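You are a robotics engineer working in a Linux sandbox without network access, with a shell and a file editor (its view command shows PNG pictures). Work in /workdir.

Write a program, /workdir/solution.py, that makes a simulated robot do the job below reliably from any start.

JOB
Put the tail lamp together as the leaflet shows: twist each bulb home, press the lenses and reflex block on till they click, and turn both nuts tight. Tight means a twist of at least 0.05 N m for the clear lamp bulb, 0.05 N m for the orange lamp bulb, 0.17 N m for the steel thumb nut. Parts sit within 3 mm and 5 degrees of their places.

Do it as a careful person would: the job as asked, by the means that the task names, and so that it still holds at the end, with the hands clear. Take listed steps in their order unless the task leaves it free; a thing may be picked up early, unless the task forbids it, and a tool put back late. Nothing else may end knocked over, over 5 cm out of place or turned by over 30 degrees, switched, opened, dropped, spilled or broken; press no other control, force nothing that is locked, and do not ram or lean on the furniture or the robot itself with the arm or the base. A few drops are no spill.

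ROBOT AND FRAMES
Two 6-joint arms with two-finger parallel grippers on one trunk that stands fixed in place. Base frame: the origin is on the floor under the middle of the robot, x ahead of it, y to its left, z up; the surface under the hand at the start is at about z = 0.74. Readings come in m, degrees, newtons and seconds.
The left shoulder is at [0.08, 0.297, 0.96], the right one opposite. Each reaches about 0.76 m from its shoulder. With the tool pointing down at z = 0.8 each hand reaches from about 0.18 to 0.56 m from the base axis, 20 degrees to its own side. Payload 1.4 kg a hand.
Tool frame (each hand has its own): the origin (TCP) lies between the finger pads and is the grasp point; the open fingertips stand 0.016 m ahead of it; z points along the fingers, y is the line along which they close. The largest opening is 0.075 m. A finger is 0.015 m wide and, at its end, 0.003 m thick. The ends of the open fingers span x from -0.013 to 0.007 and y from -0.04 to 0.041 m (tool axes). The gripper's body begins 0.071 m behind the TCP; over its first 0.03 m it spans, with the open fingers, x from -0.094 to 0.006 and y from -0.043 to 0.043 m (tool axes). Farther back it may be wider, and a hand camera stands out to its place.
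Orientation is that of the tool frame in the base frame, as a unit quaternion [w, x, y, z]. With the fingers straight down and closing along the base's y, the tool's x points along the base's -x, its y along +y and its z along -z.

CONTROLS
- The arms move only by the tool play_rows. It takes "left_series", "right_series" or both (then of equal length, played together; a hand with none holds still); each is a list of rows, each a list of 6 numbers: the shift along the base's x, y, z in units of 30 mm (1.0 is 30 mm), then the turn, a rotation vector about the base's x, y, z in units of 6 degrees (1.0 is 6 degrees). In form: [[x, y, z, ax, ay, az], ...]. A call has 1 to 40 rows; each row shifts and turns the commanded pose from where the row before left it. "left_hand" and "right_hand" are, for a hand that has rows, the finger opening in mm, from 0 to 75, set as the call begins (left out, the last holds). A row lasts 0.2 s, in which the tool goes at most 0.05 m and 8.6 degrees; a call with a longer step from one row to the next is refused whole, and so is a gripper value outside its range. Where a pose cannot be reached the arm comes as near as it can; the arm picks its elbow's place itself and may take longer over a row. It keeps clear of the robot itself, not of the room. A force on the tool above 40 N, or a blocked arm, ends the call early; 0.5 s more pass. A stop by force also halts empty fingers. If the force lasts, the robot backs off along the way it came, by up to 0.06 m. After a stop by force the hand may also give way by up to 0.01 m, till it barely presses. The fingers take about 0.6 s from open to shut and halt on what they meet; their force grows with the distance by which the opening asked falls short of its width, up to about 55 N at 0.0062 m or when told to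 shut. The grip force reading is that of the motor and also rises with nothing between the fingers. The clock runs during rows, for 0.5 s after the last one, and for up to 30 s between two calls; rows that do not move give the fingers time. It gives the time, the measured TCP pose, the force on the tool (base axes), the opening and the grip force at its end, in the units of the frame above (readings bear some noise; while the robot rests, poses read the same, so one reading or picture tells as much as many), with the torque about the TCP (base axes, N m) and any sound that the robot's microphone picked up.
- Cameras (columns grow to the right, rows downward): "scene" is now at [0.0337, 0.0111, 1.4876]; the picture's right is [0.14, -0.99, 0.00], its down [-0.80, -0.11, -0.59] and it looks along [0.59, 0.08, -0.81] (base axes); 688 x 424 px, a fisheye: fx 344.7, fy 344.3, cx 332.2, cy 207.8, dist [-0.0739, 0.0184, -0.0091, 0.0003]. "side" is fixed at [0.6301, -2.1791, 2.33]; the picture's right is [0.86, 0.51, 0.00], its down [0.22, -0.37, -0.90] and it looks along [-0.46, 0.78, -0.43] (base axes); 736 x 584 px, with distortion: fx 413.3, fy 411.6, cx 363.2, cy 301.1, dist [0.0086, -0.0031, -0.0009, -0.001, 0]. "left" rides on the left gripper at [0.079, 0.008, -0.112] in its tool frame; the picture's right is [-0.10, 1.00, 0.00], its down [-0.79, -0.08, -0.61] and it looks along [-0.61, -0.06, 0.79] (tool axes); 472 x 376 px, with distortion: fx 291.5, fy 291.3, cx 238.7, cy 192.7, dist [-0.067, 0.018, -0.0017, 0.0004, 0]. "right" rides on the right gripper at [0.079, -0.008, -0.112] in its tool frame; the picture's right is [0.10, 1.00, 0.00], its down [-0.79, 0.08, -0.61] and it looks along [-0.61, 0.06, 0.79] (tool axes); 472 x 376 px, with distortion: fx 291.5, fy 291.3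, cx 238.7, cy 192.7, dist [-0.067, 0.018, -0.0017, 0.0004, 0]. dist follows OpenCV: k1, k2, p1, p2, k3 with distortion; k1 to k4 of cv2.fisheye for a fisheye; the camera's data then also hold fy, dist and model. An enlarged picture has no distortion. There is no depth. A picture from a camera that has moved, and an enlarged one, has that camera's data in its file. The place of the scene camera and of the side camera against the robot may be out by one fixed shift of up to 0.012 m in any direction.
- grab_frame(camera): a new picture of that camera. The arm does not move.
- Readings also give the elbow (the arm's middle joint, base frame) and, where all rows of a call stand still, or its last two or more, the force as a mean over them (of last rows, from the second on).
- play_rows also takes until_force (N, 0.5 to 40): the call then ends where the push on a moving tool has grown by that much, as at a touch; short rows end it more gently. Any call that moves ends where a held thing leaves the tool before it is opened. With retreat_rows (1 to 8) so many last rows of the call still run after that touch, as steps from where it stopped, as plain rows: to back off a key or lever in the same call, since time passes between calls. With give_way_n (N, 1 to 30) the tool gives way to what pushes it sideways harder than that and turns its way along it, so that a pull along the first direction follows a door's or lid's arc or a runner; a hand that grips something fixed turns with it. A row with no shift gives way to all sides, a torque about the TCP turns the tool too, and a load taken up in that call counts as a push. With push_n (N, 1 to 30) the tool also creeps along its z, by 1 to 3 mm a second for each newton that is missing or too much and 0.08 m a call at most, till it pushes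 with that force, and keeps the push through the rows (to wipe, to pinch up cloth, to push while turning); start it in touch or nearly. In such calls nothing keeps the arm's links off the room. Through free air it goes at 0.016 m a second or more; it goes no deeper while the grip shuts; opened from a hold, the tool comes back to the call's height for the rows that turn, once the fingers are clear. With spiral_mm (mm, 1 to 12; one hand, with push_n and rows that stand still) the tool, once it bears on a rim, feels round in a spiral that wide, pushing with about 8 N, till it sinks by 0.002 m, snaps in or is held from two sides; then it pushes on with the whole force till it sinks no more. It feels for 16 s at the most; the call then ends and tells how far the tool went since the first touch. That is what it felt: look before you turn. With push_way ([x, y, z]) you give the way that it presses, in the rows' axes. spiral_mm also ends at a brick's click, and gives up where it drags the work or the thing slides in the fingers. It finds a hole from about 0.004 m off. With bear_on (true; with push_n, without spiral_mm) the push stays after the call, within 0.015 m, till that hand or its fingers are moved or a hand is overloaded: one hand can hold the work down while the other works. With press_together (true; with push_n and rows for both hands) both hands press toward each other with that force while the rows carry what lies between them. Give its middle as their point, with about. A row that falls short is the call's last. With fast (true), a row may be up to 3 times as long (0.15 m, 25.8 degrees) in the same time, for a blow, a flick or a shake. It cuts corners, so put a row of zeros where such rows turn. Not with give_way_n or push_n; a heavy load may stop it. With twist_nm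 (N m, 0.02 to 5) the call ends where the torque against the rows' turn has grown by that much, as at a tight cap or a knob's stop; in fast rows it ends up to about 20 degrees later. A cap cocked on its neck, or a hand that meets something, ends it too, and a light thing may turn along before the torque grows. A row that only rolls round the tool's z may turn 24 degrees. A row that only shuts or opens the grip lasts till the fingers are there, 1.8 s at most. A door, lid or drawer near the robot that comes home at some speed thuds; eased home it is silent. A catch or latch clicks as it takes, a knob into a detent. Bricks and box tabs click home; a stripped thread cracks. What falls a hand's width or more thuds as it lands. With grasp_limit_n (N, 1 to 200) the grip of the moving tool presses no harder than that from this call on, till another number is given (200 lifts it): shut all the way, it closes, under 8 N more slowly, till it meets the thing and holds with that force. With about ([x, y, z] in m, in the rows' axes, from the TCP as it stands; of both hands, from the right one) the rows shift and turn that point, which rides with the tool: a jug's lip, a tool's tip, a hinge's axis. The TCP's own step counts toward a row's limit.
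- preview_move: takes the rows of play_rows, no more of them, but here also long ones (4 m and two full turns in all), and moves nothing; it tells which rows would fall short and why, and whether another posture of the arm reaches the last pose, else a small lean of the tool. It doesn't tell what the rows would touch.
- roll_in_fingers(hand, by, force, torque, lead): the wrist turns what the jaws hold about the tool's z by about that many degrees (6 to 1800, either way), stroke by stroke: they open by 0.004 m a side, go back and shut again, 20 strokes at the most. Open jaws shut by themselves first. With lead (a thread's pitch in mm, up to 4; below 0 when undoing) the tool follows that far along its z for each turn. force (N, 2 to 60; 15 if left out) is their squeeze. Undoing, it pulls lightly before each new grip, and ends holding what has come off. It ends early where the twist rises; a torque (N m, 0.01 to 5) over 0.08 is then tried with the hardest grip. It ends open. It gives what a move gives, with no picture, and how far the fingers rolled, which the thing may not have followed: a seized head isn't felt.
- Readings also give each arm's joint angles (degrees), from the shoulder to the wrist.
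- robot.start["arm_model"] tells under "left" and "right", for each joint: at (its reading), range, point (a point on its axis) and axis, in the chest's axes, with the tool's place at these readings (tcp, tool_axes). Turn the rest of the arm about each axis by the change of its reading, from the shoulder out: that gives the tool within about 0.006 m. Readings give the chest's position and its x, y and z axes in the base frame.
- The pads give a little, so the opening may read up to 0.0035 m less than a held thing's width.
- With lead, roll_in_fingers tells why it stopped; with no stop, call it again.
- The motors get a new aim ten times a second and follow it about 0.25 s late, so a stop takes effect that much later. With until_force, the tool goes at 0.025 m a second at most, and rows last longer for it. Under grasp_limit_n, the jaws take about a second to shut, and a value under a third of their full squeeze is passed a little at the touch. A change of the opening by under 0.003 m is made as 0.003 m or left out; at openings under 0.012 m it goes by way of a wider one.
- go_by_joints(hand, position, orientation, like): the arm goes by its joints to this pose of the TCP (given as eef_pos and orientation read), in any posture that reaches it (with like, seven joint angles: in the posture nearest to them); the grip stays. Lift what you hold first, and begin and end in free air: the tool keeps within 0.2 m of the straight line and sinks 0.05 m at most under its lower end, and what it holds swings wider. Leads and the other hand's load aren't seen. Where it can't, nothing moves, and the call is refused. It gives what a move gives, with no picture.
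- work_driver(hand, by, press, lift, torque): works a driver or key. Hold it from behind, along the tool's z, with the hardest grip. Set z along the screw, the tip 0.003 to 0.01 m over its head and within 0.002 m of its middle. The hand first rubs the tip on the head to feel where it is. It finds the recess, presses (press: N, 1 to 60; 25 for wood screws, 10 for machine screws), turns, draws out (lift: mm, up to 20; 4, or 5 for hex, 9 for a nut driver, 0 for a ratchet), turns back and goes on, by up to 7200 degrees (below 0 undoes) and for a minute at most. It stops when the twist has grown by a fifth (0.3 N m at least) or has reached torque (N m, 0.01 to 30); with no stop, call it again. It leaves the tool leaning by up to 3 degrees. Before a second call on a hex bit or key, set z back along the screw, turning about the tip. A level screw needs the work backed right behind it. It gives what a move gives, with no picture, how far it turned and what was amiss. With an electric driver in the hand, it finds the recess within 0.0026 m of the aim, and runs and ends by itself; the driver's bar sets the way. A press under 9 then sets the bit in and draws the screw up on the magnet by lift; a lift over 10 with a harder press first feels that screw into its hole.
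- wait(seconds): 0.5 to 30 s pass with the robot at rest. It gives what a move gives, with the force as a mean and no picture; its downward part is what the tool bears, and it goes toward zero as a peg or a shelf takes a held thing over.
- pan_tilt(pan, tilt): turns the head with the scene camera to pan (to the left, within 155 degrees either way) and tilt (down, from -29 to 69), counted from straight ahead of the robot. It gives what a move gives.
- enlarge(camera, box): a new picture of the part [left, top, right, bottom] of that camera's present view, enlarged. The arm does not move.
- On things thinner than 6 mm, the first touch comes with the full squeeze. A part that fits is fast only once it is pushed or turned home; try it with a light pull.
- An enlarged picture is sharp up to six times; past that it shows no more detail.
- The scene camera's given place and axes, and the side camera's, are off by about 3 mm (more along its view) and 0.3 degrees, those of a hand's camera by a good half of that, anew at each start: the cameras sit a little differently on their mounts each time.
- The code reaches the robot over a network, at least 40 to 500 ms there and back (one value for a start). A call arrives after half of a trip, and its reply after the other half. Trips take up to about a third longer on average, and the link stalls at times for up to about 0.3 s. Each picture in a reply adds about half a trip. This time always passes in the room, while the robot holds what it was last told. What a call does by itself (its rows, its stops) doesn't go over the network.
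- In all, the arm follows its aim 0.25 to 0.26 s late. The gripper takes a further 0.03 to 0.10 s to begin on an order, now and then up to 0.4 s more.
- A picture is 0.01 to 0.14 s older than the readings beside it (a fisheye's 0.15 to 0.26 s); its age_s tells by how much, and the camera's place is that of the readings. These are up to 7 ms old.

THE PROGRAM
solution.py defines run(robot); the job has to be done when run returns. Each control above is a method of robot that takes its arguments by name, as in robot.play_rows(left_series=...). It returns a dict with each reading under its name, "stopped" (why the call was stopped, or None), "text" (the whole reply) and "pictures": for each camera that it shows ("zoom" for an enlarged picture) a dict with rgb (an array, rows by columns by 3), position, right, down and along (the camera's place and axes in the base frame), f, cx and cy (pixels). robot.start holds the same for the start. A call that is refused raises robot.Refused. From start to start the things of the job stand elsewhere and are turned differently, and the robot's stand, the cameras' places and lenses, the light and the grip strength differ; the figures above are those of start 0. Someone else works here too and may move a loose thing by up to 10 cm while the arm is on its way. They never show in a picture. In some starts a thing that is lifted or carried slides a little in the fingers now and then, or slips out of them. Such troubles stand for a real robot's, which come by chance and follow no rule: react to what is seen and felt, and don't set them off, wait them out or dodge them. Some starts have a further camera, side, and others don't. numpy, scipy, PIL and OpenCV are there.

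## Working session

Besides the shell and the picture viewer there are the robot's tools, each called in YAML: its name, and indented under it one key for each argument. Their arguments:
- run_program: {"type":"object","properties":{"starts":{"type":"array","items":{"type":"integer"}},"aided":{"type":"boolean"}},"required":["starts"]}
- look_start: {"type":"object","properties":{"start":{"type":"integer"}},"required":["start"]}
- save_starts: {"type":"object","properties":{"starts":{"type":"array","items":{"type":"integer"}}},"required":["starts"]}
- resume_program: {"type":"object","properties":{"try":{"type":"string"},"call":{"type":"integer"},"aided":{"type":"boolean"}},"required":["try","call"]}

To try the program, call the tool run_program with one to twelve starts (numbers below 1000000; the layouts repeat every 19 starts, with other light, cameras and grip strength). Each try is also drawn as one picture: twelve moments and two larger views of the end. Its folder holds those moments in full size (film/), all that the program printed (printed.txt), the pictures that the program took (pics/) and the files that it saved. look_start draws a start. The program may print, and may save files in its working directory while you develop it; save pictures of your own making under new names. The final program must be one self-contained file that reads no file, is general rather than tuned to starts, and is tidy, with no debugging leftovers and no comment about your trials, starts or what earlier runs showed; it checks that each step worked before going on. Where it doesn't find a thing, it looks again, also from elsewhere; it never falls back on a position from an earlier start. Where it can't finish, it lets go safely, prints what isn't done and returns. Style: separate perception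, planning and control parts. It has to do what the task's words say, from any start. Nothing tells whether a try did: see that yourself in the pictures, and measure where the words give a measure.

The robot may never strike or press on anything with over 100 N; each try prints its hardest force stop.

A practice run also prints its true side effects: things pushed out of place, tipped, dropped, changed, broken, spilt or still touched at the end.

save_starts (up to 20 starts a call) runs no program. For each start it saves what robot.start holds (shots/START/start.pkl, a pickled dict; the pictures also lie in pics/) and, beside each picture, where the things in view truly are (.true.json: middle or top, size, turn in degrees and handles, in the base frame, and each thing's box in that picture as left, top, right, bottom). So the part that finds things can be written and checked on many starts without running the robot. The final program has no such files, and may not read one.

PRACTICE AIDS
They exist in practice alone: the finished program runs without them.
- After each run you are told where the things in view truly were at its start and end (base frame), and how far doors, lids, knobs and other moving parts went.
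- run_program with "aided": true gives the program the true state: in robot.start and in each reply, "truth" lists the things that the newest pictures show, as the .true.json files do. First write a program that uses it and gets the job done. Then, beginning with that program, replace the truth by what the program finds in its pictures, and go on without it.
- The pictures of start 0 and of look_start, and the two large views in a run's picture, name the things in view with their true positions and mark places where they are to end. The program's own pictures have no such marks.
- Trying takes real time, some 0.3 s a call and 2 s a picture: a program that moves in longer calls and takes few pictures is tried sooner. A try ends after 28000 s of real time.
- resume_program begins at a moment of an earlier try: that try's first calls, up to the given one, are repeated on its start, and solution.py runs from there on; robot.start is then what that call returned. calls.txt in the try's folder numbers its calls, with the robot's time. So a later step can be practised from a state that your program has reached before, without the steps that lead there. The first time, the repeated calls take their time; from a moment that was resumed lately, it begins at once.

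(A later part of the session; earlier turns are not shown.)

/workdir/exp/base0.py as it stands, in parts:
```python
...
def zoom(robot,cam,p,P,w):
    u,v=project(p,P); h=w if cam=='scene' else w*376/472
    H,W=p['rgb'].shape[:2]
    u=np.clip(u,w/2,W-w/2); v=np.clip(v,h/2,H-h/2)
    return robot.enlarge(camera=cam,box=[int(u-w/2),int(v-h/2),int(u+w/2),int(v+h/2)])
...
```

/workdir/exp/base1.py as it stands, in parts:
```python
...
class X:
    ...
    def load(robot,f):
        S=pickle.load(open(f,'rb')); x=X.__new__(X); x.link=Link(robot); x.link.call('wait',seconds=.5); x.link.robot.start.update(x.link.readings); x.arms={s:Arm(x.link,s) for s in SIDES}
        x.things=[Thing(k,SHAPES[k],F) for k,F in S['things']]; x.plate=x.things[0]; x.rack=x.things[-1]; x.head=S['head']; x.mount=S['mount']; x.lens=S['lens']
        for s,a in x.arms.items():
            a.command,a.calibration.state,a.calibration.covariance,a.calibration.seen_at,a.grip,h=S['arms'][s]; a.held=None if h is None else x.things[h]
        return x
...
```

run_program:
  starts: [296,297,298,299,300,301,302,303,304,305,306,307]

```text
start 296: the program ran to its end; ended at 1947 s after 1227 calls; force stops 0; side effects: none; picture: runs/058_start296/film.png
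truly, at the start (base frame, m): lamp back plate middle [0.445, -0.256, 0.758], turned -89.0 degrees; lamp reflector middle [0.456, 0.119, 0.751], turned -81.0 degrees; lamp reflector middle [0.272, 0.04, 0.751], turned 76.0 degrees; lamp reflector middle [0.475, 0.013, 0.751], turned 90.0 degrees; lamp reflector middle [0.562, 0.048, 0.751], turned 171.0 degrees; lamp rim middle [0.558, -0.282, 0.746], turned -86.0 degrees; clear lamp bulb middle [0.383, -0.023, 0.751], turned -99.0 degrees; orange lamp bulb middle [0.342, -0.393, 0.751], turned -170.0 degrees; clear lamp bulb middle [0.544, -0.056, 0.751], turned -14.0 degrees; clear lamp bulb middle [0.291, -0.142, 0.751], turned -161.0 degrees; red lens middle [0.346, -0.465, 0.769], turned 5.0 degrees; orange lens middle [0.677, -0.422, 0.769], turned 105.0 degrees; red lens middle [0.265, -0.359, 0.769], turned 6.0 degrees; red reflex block middle [0.526, -0.579, 0.753], turned -31.0 degrees; steel thumb nut middle [0.353, 0.169, 0.748], turned -12.0 degrees; steel thumb nut middle [0.369, 0.12, 0.748], turned -107.0 degrees
truly, at the end (base frame, m): lamp back plate middle [0.434, -0.251, 0.758], turned -96.0 degrees; lamp reflector middle [0.425, -0.331, 0.769], turned -177.0 degrees; lamp reflector middle [0.432, -0.266, 0.769], turned 11.0 degrees; lamp reflector middle [0.439, -0.203, 0.769], turned 92.0 degrees; lamp reflector middle [0.446, -0.14, 0.769], turned 118.0 degrees; lamp rim middle [0.434, -0.251, 0.758], turned -96.0 degrees; clear lamp bulb middle [0.432, -0.267, 0.782], turned 157.0 degrees; clear lamp bulb middle [0.425, -0.331, 0.782], turned -165.0 degrees; clear lamp bulb middle [0.446, -0.14, 0.782], turned 51.0 degrees; red lens middle [0.446, -0.14, 0.781], turned 83.0 degrees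; orange lens middle [0.439, -0.203, 0.781], turned 173.0 degrees; clear lens middle [0.432, -0.267, 0.781], turned 174.0 degrees; red lens middle [0.425, -0.331, 0.781], turned -97.0 degrees; red reflex block middle [0.42, -0.377, 0.765], turned 83.0 degrees; steel thumb nut middle [0.452, -0.084, 0.772], turned -86.0 degrees; steel thumb nut middle [0.415, -0.418, 0.772], turned 161.0 degrees
Mishap: the bulb does not go into its seat.
The tail lamp is put together.

start 297: the program ran to its end; ended at 2202 s after 1191 calls; force stops 0; side effects: none; picture: runs/058_start297/film.png
truly, at the start (base frame, m): lamp back plate middle [0.55, -0.005, 0.758], turned -91.0 degrees; lamp reflector middle [0.381, 0.228, 0.751], turned 30.0 degrees; lamp reflector middle [0.371, 0.139, 0.751], turned 147.0 degrees; lamp reflector middle [0.474, 0.335, 0.751], turned -138.0 degrees; lamp reflector middle [0.7, 0.269, 0.751], turned 46.0 degrees; lamp rim middle [0.659, -0.01, 0.746], turned -88.0 degrees; clear lamp bulb middle [0.389, -0.179, 0.751], turned -168.0 degrees; orange lamp bulb middle [0.441, -0.068, 0.751], turned -67.0 degrees; clear lamp bulb middle [0.395, 0.309, 0.751], turned 127.0 degrees; clear lamp bulb middle [0.361, 0.398, 0.751], turned -163.0 degrees; red lens middle [0.573, -0.432, 0.769], turned -85.0 degrees; orange lens middle [0.418, -0.365, 0.769], turned -120.0 degrees; clear lens middle [0.623, -0.336, 0.769], turned -139.0 degrees; red lens middle [0.515, -0.279, 0.769], turned -93.0 degrees; red reflex block middle [0.528, -0.349, 0.753], turned -83.0 degrees; steel thumb nut middle [0.517, 0.222, 0.748], turned -53.0 degrees
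truly, at the end (base frame, m): lamp back plate middle [0.54, 0.004, 0.758], turned -98.0 degrees; lamp reflector middle [0.538, -0.012, 0.769], turned -5.0 degrees; lamp reflector middle [0.554, 0.115, 0.769], turned 150.0 degrees; lamp reflector middle [0.546, 0.051, 0.769], turned 173.0 degrees; lamp reflector middle [0.529, -0.076, 0.769], turned -14.0 degrees; lamp rim middle [0.539, 0.003, 0.758], turned -98.0 degrees; orange lamp bulb middle [0.546, 0.051, 0.782], turned -69.0 degrees; clear lamp bulb middle [0.555, 0.115, 0.782], turned 21.0 degrees; clear lamp bulb middle [0.538, -0.012, 0.782], turned 48.0 degrees; red lens middle [0.555, 0.115, 0.781], turned 172.0 degrees; orange lens middle [0.546, 0.051, 0.781], turned -8.0 degrees; clear lens middle [0.538, -0.012, 0.781], turned 172.0 degrees; red lens middle [0.529, -0.075, 0.781], turned -8.0 degrees; red reflex block middle [0.523, -0.122, 0.765], turned 82.0 degrees; steel thumb nut middle [0.517, -0.163, 0.772], turned -144.0 degrees; steel thumb nut middle [0.562, 0.17, 0.772], turned -35.0 degrees
The tail lamp is put together.

start 298: the program ran to its end; ended at 1977 s after 1243 calls; force stops 0; side effects: none; picture: runs/058_start298/film.png
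truly, at the start (base frame, m): lamp back plate middle [0.475, -0.249, 0.758], turned -95.0 degrees; lamp reflector middle [0.332, -0.087, 0.751], turned 95.0 degrees; lamp reflector middle [0.502, 0.115, 0.751], turned 164.0 degrees; lamp reflector middle [0.657, 0.173, 0.751], turned 51.0 degrees; lamp reflector middle [0.545, 0.221, 0.751], turned -128.0 degrees; lamp rim middle [0.602, -0.264, 0.746], turned -86.0 degrees; clear lamp bulb middle [0.328, 0.051, 0.751], turned -164.0 degrees; orange lamp bulb middle [0.325, -0.247, 0.751], turned 114.0 degrees; clear lamp bulb middle [0.691, 0.058, 0.751], turned 117.0 degrees; clear lamp bulb middle [0.435, 0.01, 0.751], turned 119.0 degrees; red lens middle [0.565, -0.545, 0.769], turned 139.0 degrees; orange lens middle [0.342, -0.344, 0.769], turned 177.0 degrees; clear lens middle [0.379, -0.635, 0.769], turned -170.0 degrees; red lens middle [0.352, -0.506, 0.769], turned 40.0 degrees; red reflex block middle [0.456, -0.556, 0.753], turned -123.0 degrees; steel thumb nut middle [0.378, 0.117, 0.748], turned -75.0 degrees
truly, at the end (base frame, m): lamp back plate middle [0.464, -0.243, 0.758], turned -103.0 degrees; lamp reflector middle [0.475, -0.196, 0.769], turned 120.0 degrees; lamp reflector middle [0.46, -0.258, 0.769], turned 37.0 degrees; lamp rim middle [0.464, -0.243, 0.758], turned -103.0 degrees; red lens middle [0.445, -0.321, 0.781], turned -103.0 degrees; orange lens middle [0.475, -0.196, 0.781], turned -103.0 degrees; clear lens middle [0.46, -0.258, 0.781], turned -13.0 degrees; red lens middle [0.49, -0.134, 0.781], turned 167.0 degrees; red reflex block middle [0.434, -0.366, 0.765], turned -104.0 degrees; steel thumb nut middle [0.425, -0.406, 0.772], turned -174.0 degrees; steel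 thumb nut middle [0.503, -0.079, 0.772], turned 149.0 degrees
Mishap: the reflector does not show where it should be.
The tail lamp is put together.

start 299: the program ran to its end; ended at 1876 s after 1270 calls; force stops 0; side effects: none; picture: runs/058_start299/film.png
truly, at the start (base frame, m): lamp back plate middle [0.535, -0.1, 0.758], turned -90.0 degrees; lamp reflector middle [0.572, 0.282, 0.751], turned -117.0 degrees; lamp reflector middle [0.653, 0.154, 0.751], turned -167.0 degrees; lamp reflector middle [0.48, 0.165, 0.751], turned 12.0 degrees; lamp reflector middle [0.41, 0.326, 0.751], turned -94.0 degrees; lamp rim middle [0.646, -0.106, 0.746], turned -88.0 degrees; clear lamp bulb middle [0.472, 0.253, 0.751], turned 122.0 degrees; orange lamp bulb middle [0.58, -0.375, 0.751], turned -91.0 degrees; clear lamp bulb middle [0.407, -0.182, 0.751], turned -97.0 degrees; clear lamp bulb middle [0.472, -0.037, 0.751], turned -42.0 degrees; red lens middle [0.489, -0.433, 0.769], turned -174.0 degrees; orange lens middle [0.434, -0.314, 0.769], turned 52.0 degrees; clear lens middle [0.388, -0.412, 0.769], turned -140.0 degrees; red lens middle [0.458, -0.582, 0.769], turned -4.0 degrees; red reflex block middle [0.685, -0.375, 0.753], turned 146.0 degrees; steel thumb nut middle [0.411, 0.087, 0.748], turned 172.0 degrees
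truly, at the end (base frame, m): lamp back plate middle [0.531, -0.098, 0.758], turned -91.0 degrees; lamp reflector middle [0.531, -0.114, 0.769], turned -168.0 degrees; lamp reflector middle [0.533, 0.014, 0.769], turned 0.0 degrees; lamp reflector middle [0.531, -0.05, 0.769], turned -146.0 degrees; lamp rim middle [0.53, -0.097, 0.758], turned -91.0 degrees; red lens middle [0.529, -0.178, 0.781], turned -91.0 degrees; orange lens middle [0.531, -0.05, 0.781], turned -1.0 degrees; clear lens middle [0.53, -0.114, 0.781], turned -1.0 degrees; red lens middle [0.533, 0.014, 0.781], turned 89.0 degrees; red reflex block middle [0.529, -0.225, 0.765], turned -91.0 degrees; steel thumb nut middle [0.533, 0.07, 0.772], turned 27.0 degrees; steel thumb nut middle [0.528, -0.266, 0.772], turned 96.0 degrees
The tail lamp is put together.

start 300: the program ran to its end; ended at 2111 s after 1127 calls; force stops 0; side effects: none; picture: runs/058_start300/film.png
truly, at the start (base frame, m): lamp back plate middle [0.448, -0.239, 0.758], turned -94.0 degrees; lamp reflector middle [0.365, 0.068, 0.751], turned -1.0 degrees; lamp reflector middle [0.294, 0.182, 0.751], turned -74.0 degrees; lamp reflector middle [0.493, 0.145, 0.751], turned 9.0 degrees; lamp reflector middle [0.49, 0.05, 0.751], turned 146.0 degrees; lamp rim middle [0.561, -0.312, 0.746], turned -88.0 degrees; clear lamp bulb middle [0.361, -0.329, 0.751], turned 47.0 degrees; orange lamp bulb middle [0.302, -0.076, 0.751], turned 139.0 degrees; clear lamp bulb middle [0.272, -0.149, 0.751], turned 79.0 degrees; clear lamp bulb middle [0.363, 0.134, 0.751], turned 173.0 degrees; red lens middle [0.35, -0.651, 0.769], turned -91.0 degrees; orange lens middle [0.273, -0.354, 0.769],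 turned 125.0 degrees; clear lens middle [0.436, -0.532, 0.769], turned -63.0 degrees; red lens middle [0.574, -0.561, 0.769], turned -165.0 degrees; red reflex block middle [0.289, -0.246, 0.753], turned -32.0 degrees; steel thumb nut middle [0.579, -0.046, 0.748], turned 34.0 degrees
truly, at the end (base frame, m): lamp back plate middle [0.444, -0.236, 0.758], turned -95.0 degrees; lamp reflector middle [0.437, -0.316, 0.769], turned -56.0 degrees; lamp reflector middle [0.448, -0.189, 0.769], turned -120.0 degrees; lamp reflector middle [0.443, -0.252, 0.769], turned -59.0 degrees; lamp reflector middle [0.454, -0.125, 0.769], turned 139.0 degrees; lamp rim middle [0.444, -0.236, 0.758], turned -95.0 degrees; clear lamp bulb middle [0.443, -0.252, 0.782], turned 90.0 degrees; orange lamp bulb middle [0.449, -0.188, 0.782], turned 44.0 degrees; clear lamp bulb middle [0.437, -0.316, 0.782], turned -171.0 degrees; clear lamp bulb middle [0.454, -0.124, 0.782], turned 41.0 degrees; red lens middle [0.454, -0.124, 0.781], turned 85.0 degrees; orange lens middle [0.449, -0.188, 0.781], turned -95.0 degrees; clear lens middle [0.443, -0.252, 0.781], turned 85.0 degrees; red lens middle [0.437, -0.316, 0.781], turned -95.0 degrees; red reflex block middle [0.433, -0.363, 0.765], turned -96.0 degrees; steel thumb nut middle [0.429, -0.403, 0.772], turned -37.0 degrees
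Mishap: the reflector does not show where it should be.
The tail lamp is put together.

start 301: the program ran to its end; ended at 2282 s after 1402 calls; force stops 0; side effects: none; picture: runs/058_start301/film.png
truly, at the start (base frame, m): lamp back plate middle [0.591, -0.016, 0.758], turned -93.0 degrees; lamp reflector middle [0.478, 0.126, 0.751], turned 71.0 degrees; lamp reflector middle [0.42, 0.264, 0.751], turned -104.0 degrees; lamp reflector middle [0.504, 0.382, 0.751], turned -44.0 degrees; lamp reflector middle [0.541, 0.229, 0.751], turned 17.0 degrees; lamp rim middle [0.729, -0.002, 0.746], turned -80.0 degrees; clear lamp bulb middle [0.451, 0.039, 0.751], turned 133.0 degrees; orange lamp bulb middle [0.399, 0.143, 0.751], turned 155.0 degrees; clear lamp bulb middle [0.48, -0.056, 0.768], turned -80.0 degrees; clear lamp bulb middle [0.413, -0.232, 0.751], turned 172.0 degrees; red lens middle [0.563, -0.44, 0.769], turned 148.0 degrees; orange lens middle [0.49, -0.129, 0.769], turned -104.0 degrees; clear lens middle [0.743, -0.308, 0.769], turned 95.0 degrees; red lens middle [0.511, -0.254, 0.769], turned -8.0 degrees; red reflex block middle [0.457, -0.422, 0.753], turned -39.0 degrees
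truly, at the end (base frame, m): lamp back plate middle [0.547, -0.019, 0.758], turned -100.0 degrees; lamp reflector middle [0.534, -0.098, 0.769], turned 33.0 degrees; lamp reflector middle [0.568, 0.091, 0.769], turned -124.0 degrees; lamp reflector middle [0.556, 0.028, 0.769], turned -111.0 degrees; lamp reflector middle [0.544, -0.035, 0.769], turned -30.0 degrees; lamp rim middle [0.547, -0.02, 0.758], turned -100.0 degrees; clear lamp bulb middle [0.545, -0.035, 0.782], turned 60.0 degrees; orange lamp bulb middle [0.556, 0.028, 0.782], turned 42.0 degrees; clear lamp bulb middle [0.533, -0.098, 0.782], turned 174.0 degrees; red lens middle [0.567, 0.091, 0.781], turned -100.0 degrees; orange lens middle [0.556, 0.028, 0.781], turned -100.0 degrees; clear lens middle [0.545, -0.035, 0.781], turned 170.0 degrees; red lens middle [0.533, -0.098, 0.781], turned 80.0 degrees; red reflex block middle [0.525, -0.144, 0.765], turned 80.0 degrees; steel thumb nut middle [0.518, -0.185, 0.772], turned 114.0 degrees
Mishap: the rim slipped out of the fingers.
The tail lamp is put together.

start 302: the program ran to its end; ended at 2300 s after 1204 calls; force stops 0; side effects: none; picture: runs/058_start302/film.png
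truly, at the start (base frame, m): lamp back plate middle [0.538, -0.031, 0.758], turned -92.0 degrees; lamp reflector middle [0.421, 0.346, 0.751], turned -172.0 degrees; lamp reflector middle [0.447, 0.233, 0.751], turned 65.0 degrees; lamp reflector middle [0.581, 0.364, 0.751], turned 15.0 degrees; lamp reflector middle [0.604, 0.213, 0.751], turned -96.0 degrees; lamp rim middle [0.656, -0.049, 0.746], turned -88.0 degrees; clear lamp bulb middle [0.427, -0.207, 0.751], turned -164.0 degrees; orange lamp bulb middle [0.498, -0.296, 0.751], turned -100.0 degrees; clear lamp bulb middle [0.366, 0.053, 0.751], turned 8.0 degrees; clear lamp bulb middle [0.437, 0.165, 0.751], turned 134.0 degrees; red lens middle [0.688, -0.399, 0.769], turned -60.0 degrees; orange lens middle [0.402, -0.313, 0.769], turned 131.0 degrees; clear lens middle [0.467, -0.458, 0.769], turned -83.0 degrees; red lens middle [0.59, -0.28, 0.769], turned -2.0 degrees; red reflex block middle [0.381, -0.119, 0.753], turned -166.0 degrees; steel thumb nut middle [0.378, 0.184, 0.748], turned 159.0 degrees
truly, at the end (base frame, m): lamp back plate middle [0.53, -0.016, 0.758], turned -102.0 degrees; lamp reflector middle [0.54, 0.03, 0.769], turned 138.0 degrees; lamp reflector middle [0.553, 0.093, 0.769], turned 43.0 degrees; lamp reflector middle [0.526, -0.033, 0.769], turned -147.0 degrees; lamp rim middle [0.53, -0.017, 0.758], turned -102.0 degrees; clear lamp bulb middle [0.527, -0.032, 0.782], turned 79.0 degrees; orange lamp bulb middle [0.54, 0.031, 0.782], turned 39.0 degrees; clear lamp bulb middle [0.553, 0.093, 0.782], turned 9.0 degrees; clear lamp bulb middle [0.513, -0.095, 0.782], turned 45.0 degrees; red lens middle [0.553, 0.093, 0.781], turned -102.0 degrees; orange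 lens middle [0.54, 0.031, 0.781], turned 168.0 degrees; clear lens middle [0.527, -0.032, 0.781], turned -12.0 degrees; red lens middle [0.513, -0.095, 0.781], turned 78.0 degrees; red reflex block middle [0.503, -0.141, 0.765], turned -102.0 degrees; steel thumb nut middle [0.565, 0.148, 0.772], turned -115.0 degrees; steel thumb nut middle [0.495, -0.181, 0.772], turned -1.0 degrees
Mishap: the reflector does not show where it should be.
The tail lamp is put together.

start 303: the program ran to its end; ended at 1642 s after 1064 calls; force stops 0; side effects: none; picture: runs/058_start303/film.png
truly, at the start (base frame, m): lamp back plate middle [0.464, -0.064, 0.758], turned -87.0 degrees; lamp reflector middle [0.33, 0.133, 0.751], turned -11.0 degrees; lamp reflector middle [0.334, 0.271, 0.751], turned 128.0 degrees; lamp reflector middle [0.486, 0.407, 0.751], turned 43.0 degrees; lamp reflector middle [0.685, 0.329, 0.751], turned 26.0 degrees; lamp rim middle [0.578, -0.037, 0.746], turned -93.0 degrees; clear lamp bulb middle [0.379, 0.184, 0.751], turned -123.0 degrees; orange lamp bulb middle [0.317, 0.064, 0.751], turned -175.0 degrees; clear lamp bulb middle [0.485, 0.216, 0.751], turned -106.0 degrees; clear lamp bulb middle [0.618, 0.262, 0.751], turned 50.0 degrees; red lens middle [0.582, -0.301, 0.769], turned -17.0 degrees; orange lens middle [0.402, -0.338, 0.769], turned 26.0 degrees; clear lens middle [0.513, -0.505, 0.769], turned -179.0 degrees; red lens middle [0.579, -0.407, 0.769], turned -64.0 degrees; red reflex block middle [0.358, -0.192, 0.753], turned 65.0 degrees; steel thumb nut middle [0.628, 0.191, 0.748], turned 153.0 degrees
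truly, at the end (base frame, m): lamp back plate middle [0.455, -0.058, 0.758], turned -90.0 degrees; lamp reflector middle [0.455, 0.054, 0.769], turned -20.0 degrees; lamp reflector middle [0.455, -0.01, 0.769], turned 97.0 degrees; lamp reflector middle [0.455, -0.075, 0.769], turned -28.0 degrees; lamp reflector middle [0.456, -0.139, 0.769], turned -24.0 degrees; lamp rim middle [0.455, -0.059, 0.758], turned -90.0 degrees; clear lamp bulb middle [0.455, -0.074, 0.782], turned 90.0 degrees; orange lamp bulb middle [0.455, -0.01, 0.782], turned 97.0 degrees; clear lamp bulb middle [0.455, -0.138, 0.782], turned 108.0 degrees; clear lamp bulb middle [0.455, 0.054, 0.782], turned -4.0 degrees; red lens middle [0.455, -0.138, 0.781], turned 90.0 degrees; orange lens middle [0.455, -0.01, 0.781], turned -180.0 degrees; clear lens middle [0.455, -0.074, 0.781], turned -90.0 degrees; red lens middle [0.455, 0.054, 0.781], turned 90.0 degrees; red reflex block middle [0.456, -0.185, 0.765], turned 90.0 degrees; steel thumb nut middle [0.456, -0.226, 0.772], turned 91.0 degrees
Mishap: the lens does not show where it should be.
The tail lamp is put together.

start 304: the program ran to its end; ended at 1748 s after 1199 calls; force stops 0; side effects: none; picture: runs/058_start304/film.png
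truly, at the start (base frame, m): lamp back plate middle [0.54, 0.065, 0.758], turned -90.0 degrees; lamp reflector middle [0.374, 0.387, 0.751], turned -94.0 degrees; lamp reflector middle [0.382, 0.281, 0.751], turned 2.0 degrees; lamp reflector middle [0.58, 0.351, 0.751], turned 130.0 degrees; lamp reflector middle [0.343, 0.119, 0.751], turned -39.0 degrees; lamp rim middle [0.659, 0.056, 0.746], turned -82.0 degrees; clear lamp bulb middle [0.438, -0.174, 0.751], turned -147.0 degrees; orange lamp bulb middle [0.38, 0.033, 0.751], turned -90.0 degrees; clear lamp bulb middle [0.69, 0.289, 0.751], turned 56.0 degrees; clear lamp bulb middle [0.452, 0.425, 0.751], turned 146.0 degrees; red lens middle [0.418, -0.258, 0.769], turned 64.0 degrees; orange lens middle [0.538, -0.288, 0.769], turned 67.0 degrees; clear lens middle [0.522, -0.169, 0.769], turned 79.0 degrees; red lens middle [0.648, -0.198, 0.769], turned -168.0 degrees; red reflex block middle [0.389, -0.07, 0.753], turned -144.0 degrees; steel thumb nut middle [0.512, 0.292, 0.748], turned -28.0 degrees
truly, at the end (base frame, m): lamp back plate middle [0.533, 0.073, 0.758], turned -93.0 degrees; lamp reflector middle [0.536, 0.121, 0.769], turned -156.0 degrees; lamp reflector middle [0.532, 0.057, 0.769], turned -43.0 degrees; lamp reflector middle [0.529, -0.007, 0.769], turned 94.0 degrees; lamp reflector middle [0.539, 0.185, 0.769], turned -22.0 degrees; lamp rim middle [0.533, 0.073, 0.758], turned -93.0 degrees; clear lamp bulb middle [0.539, 0.185, 0.782], turned 0.0 degrees; orange lamp bulb middle [0.536, 0.121, 0.782], turned -12.0 degrees; clear lamp bulb middle [0.529, -0.007, 0.782], turned 171.0 degrees; clear lamp bulb middle [0.532, 0.057, 0.782], turned 155.0 degrees; red lens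 middle [0.529, -0.007, 0.781], turned 177.0 degrees; orange lens middle [0.536, 0.121, 0.781], turned 87.0 degrees; clear lens middle [0.532, 0.057, 0.781], turned 87.0 degrees; red lens middle [0.539, 0.185, 0.781], turned 177.0 degrees; red reflex block middle [0.526, -0.053, 0.765], turned -93.0 degrees; steel thumb nut middle [0.542, 0.241, 0.772], turned -49.0 degrees
Mishap: the reflector does not show where it should be.
The tail lamp is put together.

start 305: the program ran to its end; ended at 2044 s after 1260 calls; force stops 0; side effects: none; picture: runs/058_start305/film.png
truly, at the start (base frame, m): lamp back plate middle [0.532, -0.021, 0.758], turned -90.0 degrees; lamp reflector middle [0.373, 0.093, 0.751], turned -57.0 degrees; lamp reflector middle [0.419, 0.292, 0.751], turned 114.0 degrees; lamp reflector middle [0.672, 0.253, 0.751], turned 114.0 degrees; lamp reflector middle [0.687, 0.399, 0.751], turned 96.0 degrees; lamp rim middle [0.638, 0.011, 0.746], turned -93.0 degrees; clear lamp bulb middle [0.451, -0.212, 0.751], turned 155.0 degrees; orange lamp bulb middle [0.371, -0.205, 0.751], turned -162.0 degrees; clear lamp bulb middle [0.376, 0.198, 0.751], turned -174.0 degrees; clear lamp bulb middle [0.503, 0.285, 0.751], turned -98.0 degrees; red lens middle [0.604, -0.344, 0.769], turned -19.0 degrees; orange lens middle [0.456, -0.29, 0.769], turned -86.0 degrees; clear lens middle [0.446, -0.416, 0.769], turned 56.0 degrees; red lens middle [0.659, -0.254, 0.769], turned 102.0 degrees; red reflex block middle [0.402, -0.092, 0.753], turned 118.0 degrees; steel thumb nut middle [0.538, 0.224, 0.748], turned -67.0 degrees
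truly, at the end (base frame, m): lamp back plate middle [0.523, -0.018, 0.758], turned -90.0 degrees; lamp reflector middle [0.524, -0.098, 0.769], turned -86.0 degrees; lamp reflector middle [0.523, 0.094, 0.769], turned 93.0 degrees; lamp reflector middle [0.523, -0.034, 0.769], turned 27.0 degrees; lamp rim middle [0.523, -0.018, 0.758], turned -90.0 degrees; clear lamp bulb middle [0.523, -0.034, 0.782], turned 32.0 degrees; red lens middle [0.523, -0.098, 0.781], turned 90.0 degrees; orange lens middle [0.524, 0.03, 0.781], turned -90.0 degrees; clear lens middle [0.523, -0.034, 0.781], turned 90.0 degrees; red lens middle [0.524, 0.094, 0.781], turned -90.0 degrees; red reflex block middle [0.523, -0.145, 0.765], turned 90.0 degrees; steel thumb nut middle [0.523, -0.186, 0.772], turned 12.0 degrees; steel thumb nut middle [0.524, 0.15, 0.772], turned -147.0 degrees
Mishap: the nut does not sit in the fingers as it should.
Mishap: the nut slipped out of the fingers.
Mishap: the nut lies otherwise than it seemed to.
The tail lamp is put together.

start 306: the program ran to its end; ended at 2075 s after 1164 calls; force stops 0; side effects: none; picture: runs/058_start306/film.png
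truly, at the start (base frame, m): lamp back plate middle [0.545, -0.119, 0.758], turned -89.0 degrees; lamp reflector middle [0.657, 0.176, 0.751], turned 0.0 degrees; lamp reflector middle [0.389, 0.147, 0.751], turned 49.0 degrees; lamp reflector middle [0.58, 0.21, 0.751], turned 64.0 degrees; lamp reflector middle [0.44, 0.242, 0.751], turned 97.0 degrees; lamp rim middle [0.643, -0.134, 0.746], turned -90.0 degrees; clear lamp bulb middle [0.358, -0.284, 0.751], turned -131.0 degrees; orange lamp bulb middle [0.469, -0.085, 0.751], turned 128.0 degrees; clear lamp bulb middle [0.353, -0.066, 0.751], turned -142.0 degrees; clear lamp bulb middle [0.371, -0.15, 0.751], turned -65.0 degrees; red lens middle [0.504, -0.399, 0.769], turned -27.0 degrees; orange lens middle [0.445, -0.227, 0.769], turned -151.0 degrees; clear lens middle [0.41, -0.424, 0.769], turned 116.0 degrees; red lens middle [0.602, -0.416, 0.769], turned -174.0 degrees; red reflex block middle [0.438, -0.319, 0.753], turned 60.0 degrees; steel thumb nut middle [0.572, 0.322, 0.748], turned -30.0 degrees
truly, at the end (base frame, m): lamp back plate middle [0.542, -0.117, 0.758], turned -91.0 degrees; lamp reflector middle [0.542, -0.134, 0.769], turned -49.0 degrees; lamp reflector middle [0.541, -0.197, 0.769], turned 5.0 degrees; lamp reflector middle [0.543, -0.069, 0.769], turned 24.0 degrees; lamp reflector middle [0.544, -0.005, 0.769], turned 73.0 degrees; lamp rim middle [0.542, -0.117, 0.758], turned -91.0 degrees; orange lamp bulb middle [0.543, -0.069, 0.782], turned 56.0 degrees; clear lamp bulb middle [0.544, -0.005, 0.782], turned 128.0 degrees; clear lamp bulb middle [0.54, -0.197, 0.782], turned 171.0 degrees; red lens middle [0.54, -0.197, 0.781], turned 89.0 degrees; orange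 lens middle [0.543, -0.069, 0.781], turned 179.0 degrees; clear lens middle [0.542, -0.133, 0.781], turned -91.0 degrees; red lens middle [0.544, -0.005, 0.781], turned -91.0 degrees; red reflex block middle [0.54, -0.244, 0.765], turned 89.0 degrees; steel thumb nut middle [0.545, 0.051, 0.772], turned -127.0 degrees; steel thumb nut middle [0.539, -0.285, 0.772], turned 94.0 degrees
Mishap: the nut may have been moved.
The tail lamp is put together.

start 307: the program ran to its end; ended at 2647 s after 1413 calls; force stops 0; side effects: none; picture: runs/058_start307/film.png
truly, at the start (base frame, m): lamp back plate middle [0.589, -0.036, 0.758], turned -91.0 degrees; lamp reflector middle [0.498, 0.299, 0.751], turned 47.0 degrees; lamp reflector middle [0.497, 0.165, 0.751], turned -77.0 degrees; lamp reflector middle [0.648, 0.296, 0.751], turned -92.0 degrees; lamp reflector middle [0.43, 0.055, 0.751], turned -60.0 degrees; lamp rim middle [0.705, -0.023, 0.746], turned -88.0 degrees; clear lamp bulb middle [0.428, -0.274, 0.751], turned 161.0 degrees; orange lamp bulb middle [0.732, -0.259, 0.751], turned 72.0 degrees; clear lamp bulb middle [0.395, -0.132, 0.751], turned -164.0 degrees; clear lamp bulb middle [0.401, -0.05, 0.751], turned 157.0 degrees; red lens middle [0.549, -0.42, 0.769], turned -120.0 degrees; orange lens middle [0.546, -0.321, 0.769], turned -172.0 degrees; clear lens middle [0.431, -0.498, 0.769], turned 44.0 degrees; red lens middle [0.685, -0.35, 0.769], turned -59.0 degrees; red reflex block middle [0.487, -0.158, 0.753], turned -147.0 degrees; steel thumb nut middle [0.568, 0.366, 0.748], turned 123.0 degrees
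truly, at the end (base frame, m): lamp back plate middle [0.541, -0.043, 0.758], turned -98.0 degrees; lamp reflector middle [0.548, 0.004, 0.769], turned -103.0 degrees; lamp reflector middle [0.539, -0.06, 0.769], turned -150.0 degrees; lamp rim middle [0.541, -0.044, 0.758], turned -98.0 degrees; red lens middle [0.531, -0.123, 0.781], turned -8.0 degrees; orange lens middle [0.548, 0.004, 0.781], turned -98.0 degrees; clear lens middle [0.539, -0.059, 0.781], turned 82.0 degrees; red lens middle [0.556, 0.068, 0.781], turned -98.0 degrees; red reflex block middle [0.525, -0.169, 0.765], turned -98.0 degrees; steel thumb nut middle [0.564, 0.123, 0.772], turned 12.0 degrees; steel thumb nut middle [0.519, -0.21, 0.772], turned -58.0 degrees
Mishap: the rim does not show where it should be.
Mishap: the rim does not show where it should be.
Mishap: the rim does not show where it should be.
Mishap: the rim does not show where it should be.
Mishap: the rim does not show where it should be.
The tail lamp is put together.
```

```bash
cd /workdir; for s in 298 300 301 307; do ls runs/058_start$s/film | tr '\n' ' '; ls runs/058_start$s/pics | wc -l; done; ls runs/058_start300/pics | tail -6; python -c "
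import json,glob
f=sorted(glob.glob('runs/058_start300/pics/*zoom.json'))[100]; print(f, json.load(open(f)))"
```

```text
00_0s.png 01_54s.png 02_100s.png 03_179s.png 04_286s.png 05_409s.png 06_687s.png 07_902s.png 08_1119s.png 09_1393s.png 10_1631s.png 11_1977s.png 1010
00_0s.png 01_63s.png 02_115s.png 03_200s.png 04_323s.png 05_505s.png 06_708s.png 07_983s.png 08_1222s.png 09_1521s.png 10_1785s.png 11_2111s.png 904
00_0s.png 01_59s.png 02_125s.png 03_219s.png 04_340s.png 05_532s.png 06_815s.png 07_1013s.png 08_1252s.png 09_1547s.png 10_1902s.png 11_2282s.png 1114
00_0s.png 01_71s.png 02_136s.png 03_226s.png 04_369s.png 05_584s.png 06_935s.png 07_1154s.png 08_1427s.png 09_1768s.png 10_2174s.png 11_2647s.png 1150
990_zoom.json
990_zoom.png
996_zoom.json
996_zoom.png
998_zoom.json
998_zoom.png
runs/058_start300/pics/132_zoom.json {'position': [0.3601, -0.2068, 0.885], 'right': [-0.6585, 0.7507, -0.0529], 'down': [0.3193, 0.3423, 0.8837], 'along': [0.6816, 0.565, -0.465], 'f': 275.1, 'cx': 239.0, 'cy': 191.8, 'age_s': 0.038}
```

View /workdir/runs/058_start307/film.png

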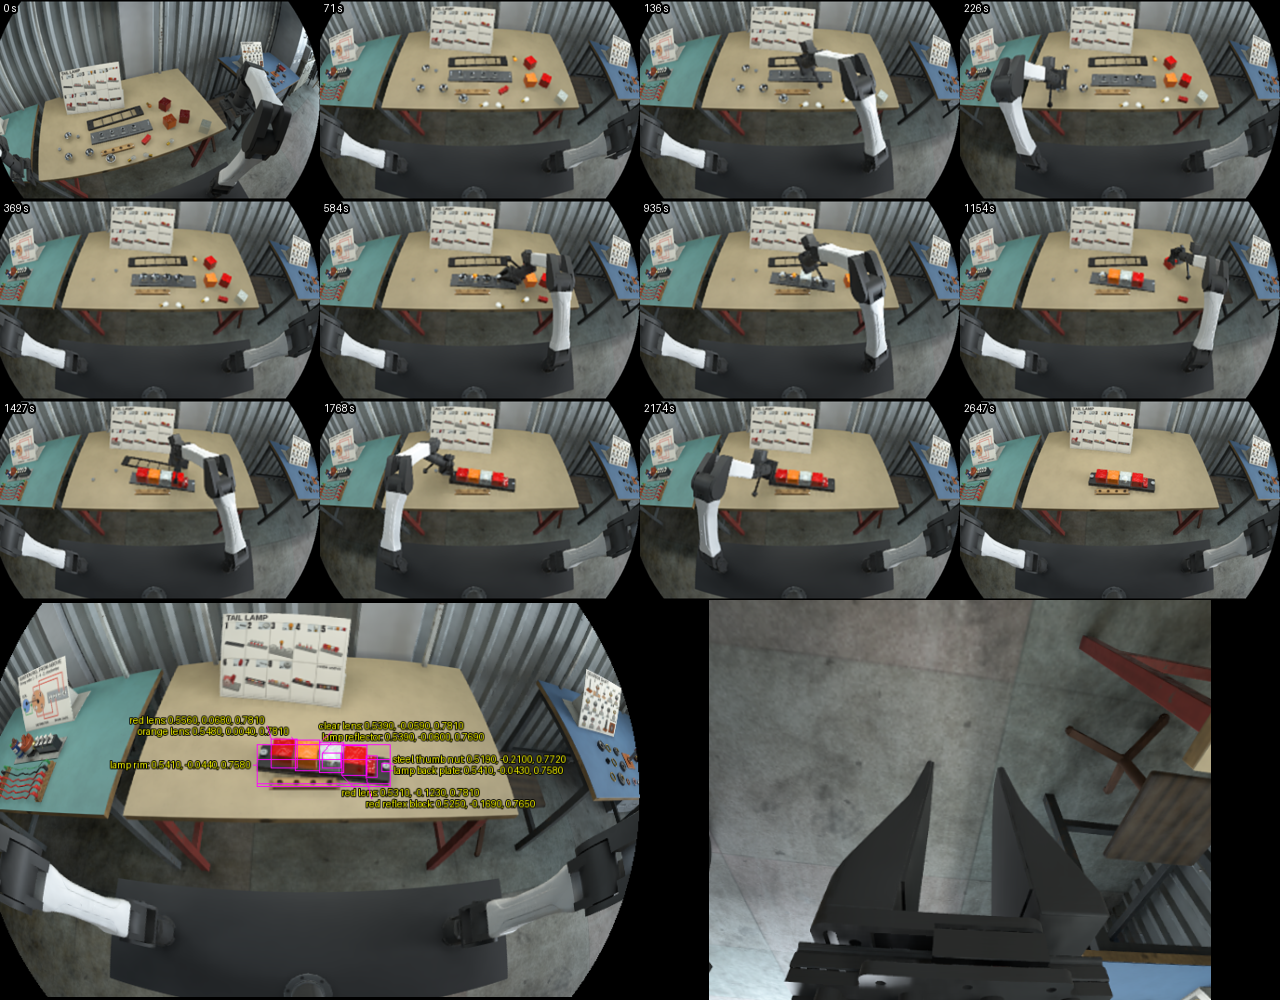

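```bash
cd /workdir && cat > dev/ends.py <<'EOF'
import sys,glob,json,os,cv2,numpy as np
# ends.py RUN from to starts...: the last hand picture before each look with the scene camera
run,a,b=sys.argv[1],int(sys.argv[2]),int(sys.argv[3]) or None
S=float(os.environ.get('S',1)); C=int(os.environ.get('C',4)); tiles=[]
for s in sys.argv[4:]:
    fs=sorted(glob.glob(f'runs/{run}_start{s}/pics/*_zoom.json'),key=lambda f:int(os.path.basename(f).split('_')[0]))
    hand=[json.load(open(f))['position'][2]<1.3 for f in fs]+[False]
    ends=[f for i,f in enumerate(fs) if hand[i] and not hand[i+1]]
    for f in ends[a:b]:
        im=cv2.resize(cv2.imread(f[:-4]+'png')[20:270,70:400],None,fx=S,fy=S,interpolation=cv2.INTER_AREA)[::-1,::-1].copy()
        cv2.putText(im,f"{s}:{os.path.basename(f).split('_')[0]}",(3,14),0,.5,(0,255,255),1); tiles.append(im)
while len(tiles)%C: tiles.append(tiles[0]*0)
cv2.imwrite('view/ends.png',np.vstack([np.hstack(tiles[i:i+C]) for i in range(0,len(tiles),C)]))
EOF
S=1.1 python dev/ends.py 058 -2 0 300 301 303 304 && cp view/ends.png view/nuts.png && S=0.6 C=8 python dev/ends.py 058 6 14 298 299 305 307
```

```text
(no output)
```

View /workdir/view/nuts.png

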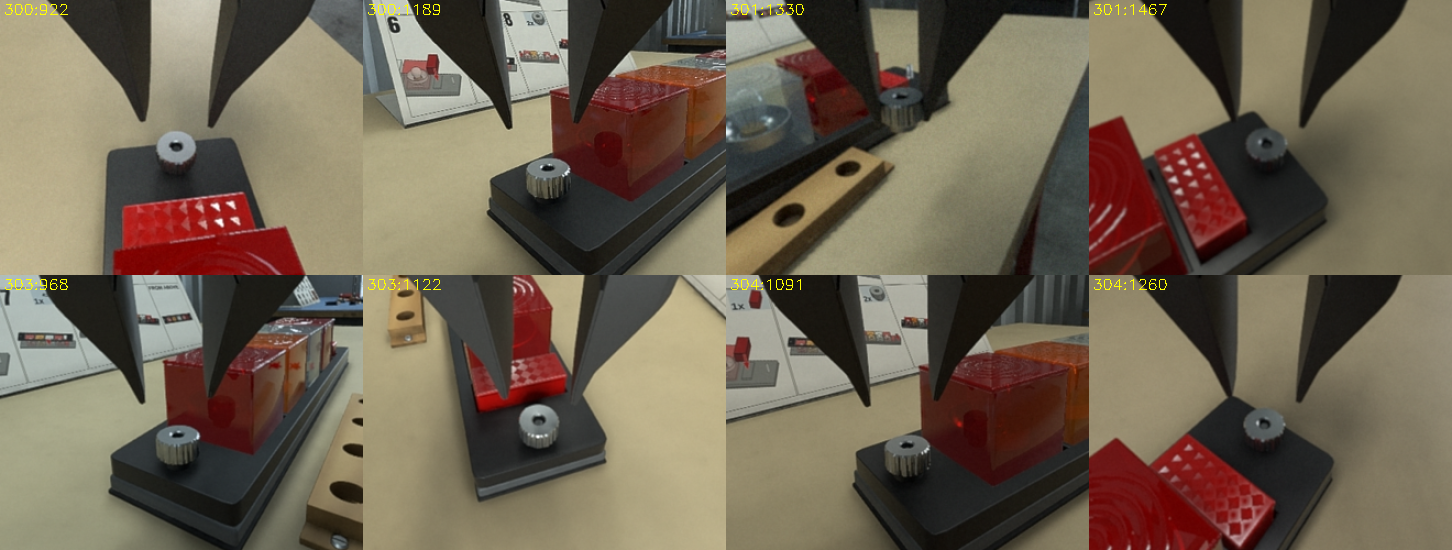

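View /workdir/view/ends.png

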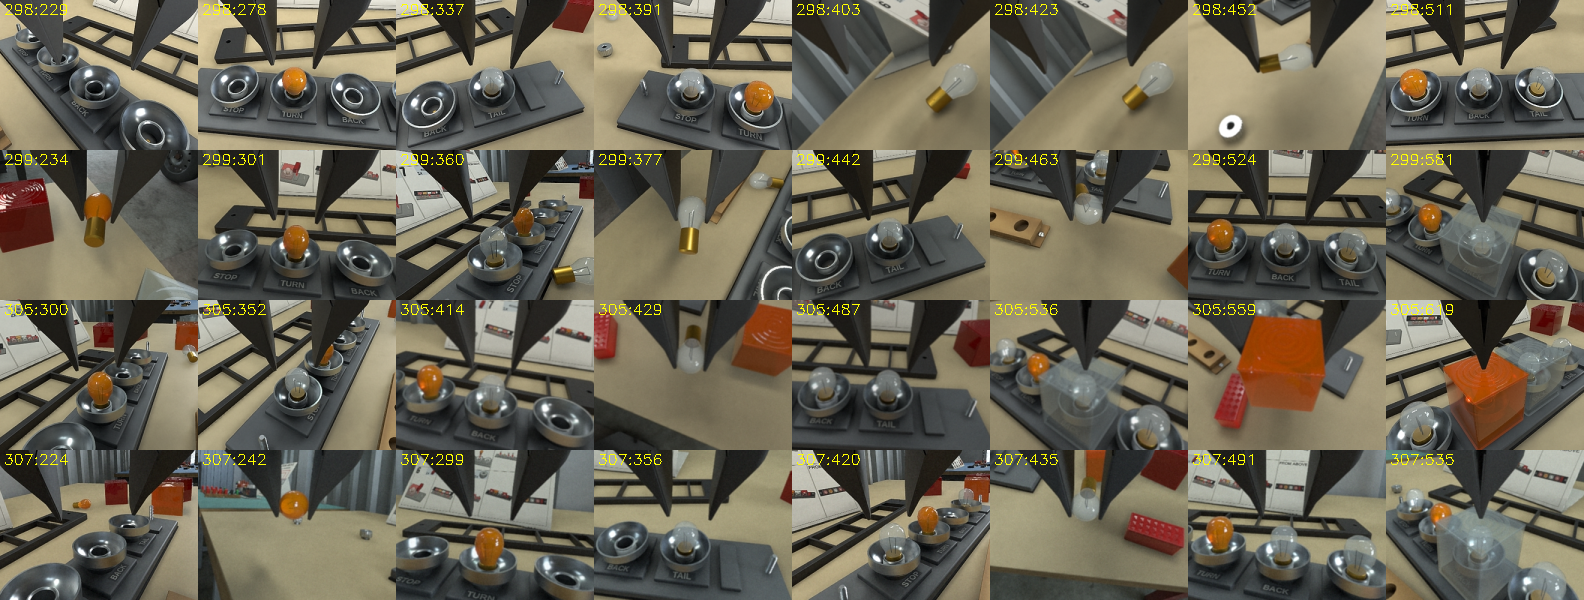

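```bash
cd /workdir && S=1.0 python dev/ends.py 058 -5 -1 301 && cp view/ends.png view/nuts.png && sed -i 's/\[20:270,70:400\]/[slice(None) if os.environ.get("F") else slice(20,270),slice(None) if os.environ.get("F") else slice(70,400)]/' dev/ends.py && F=1 S=0.8 C=4 python dev/ends.py 058 -13 -1 307
```

```text
(no output)
```

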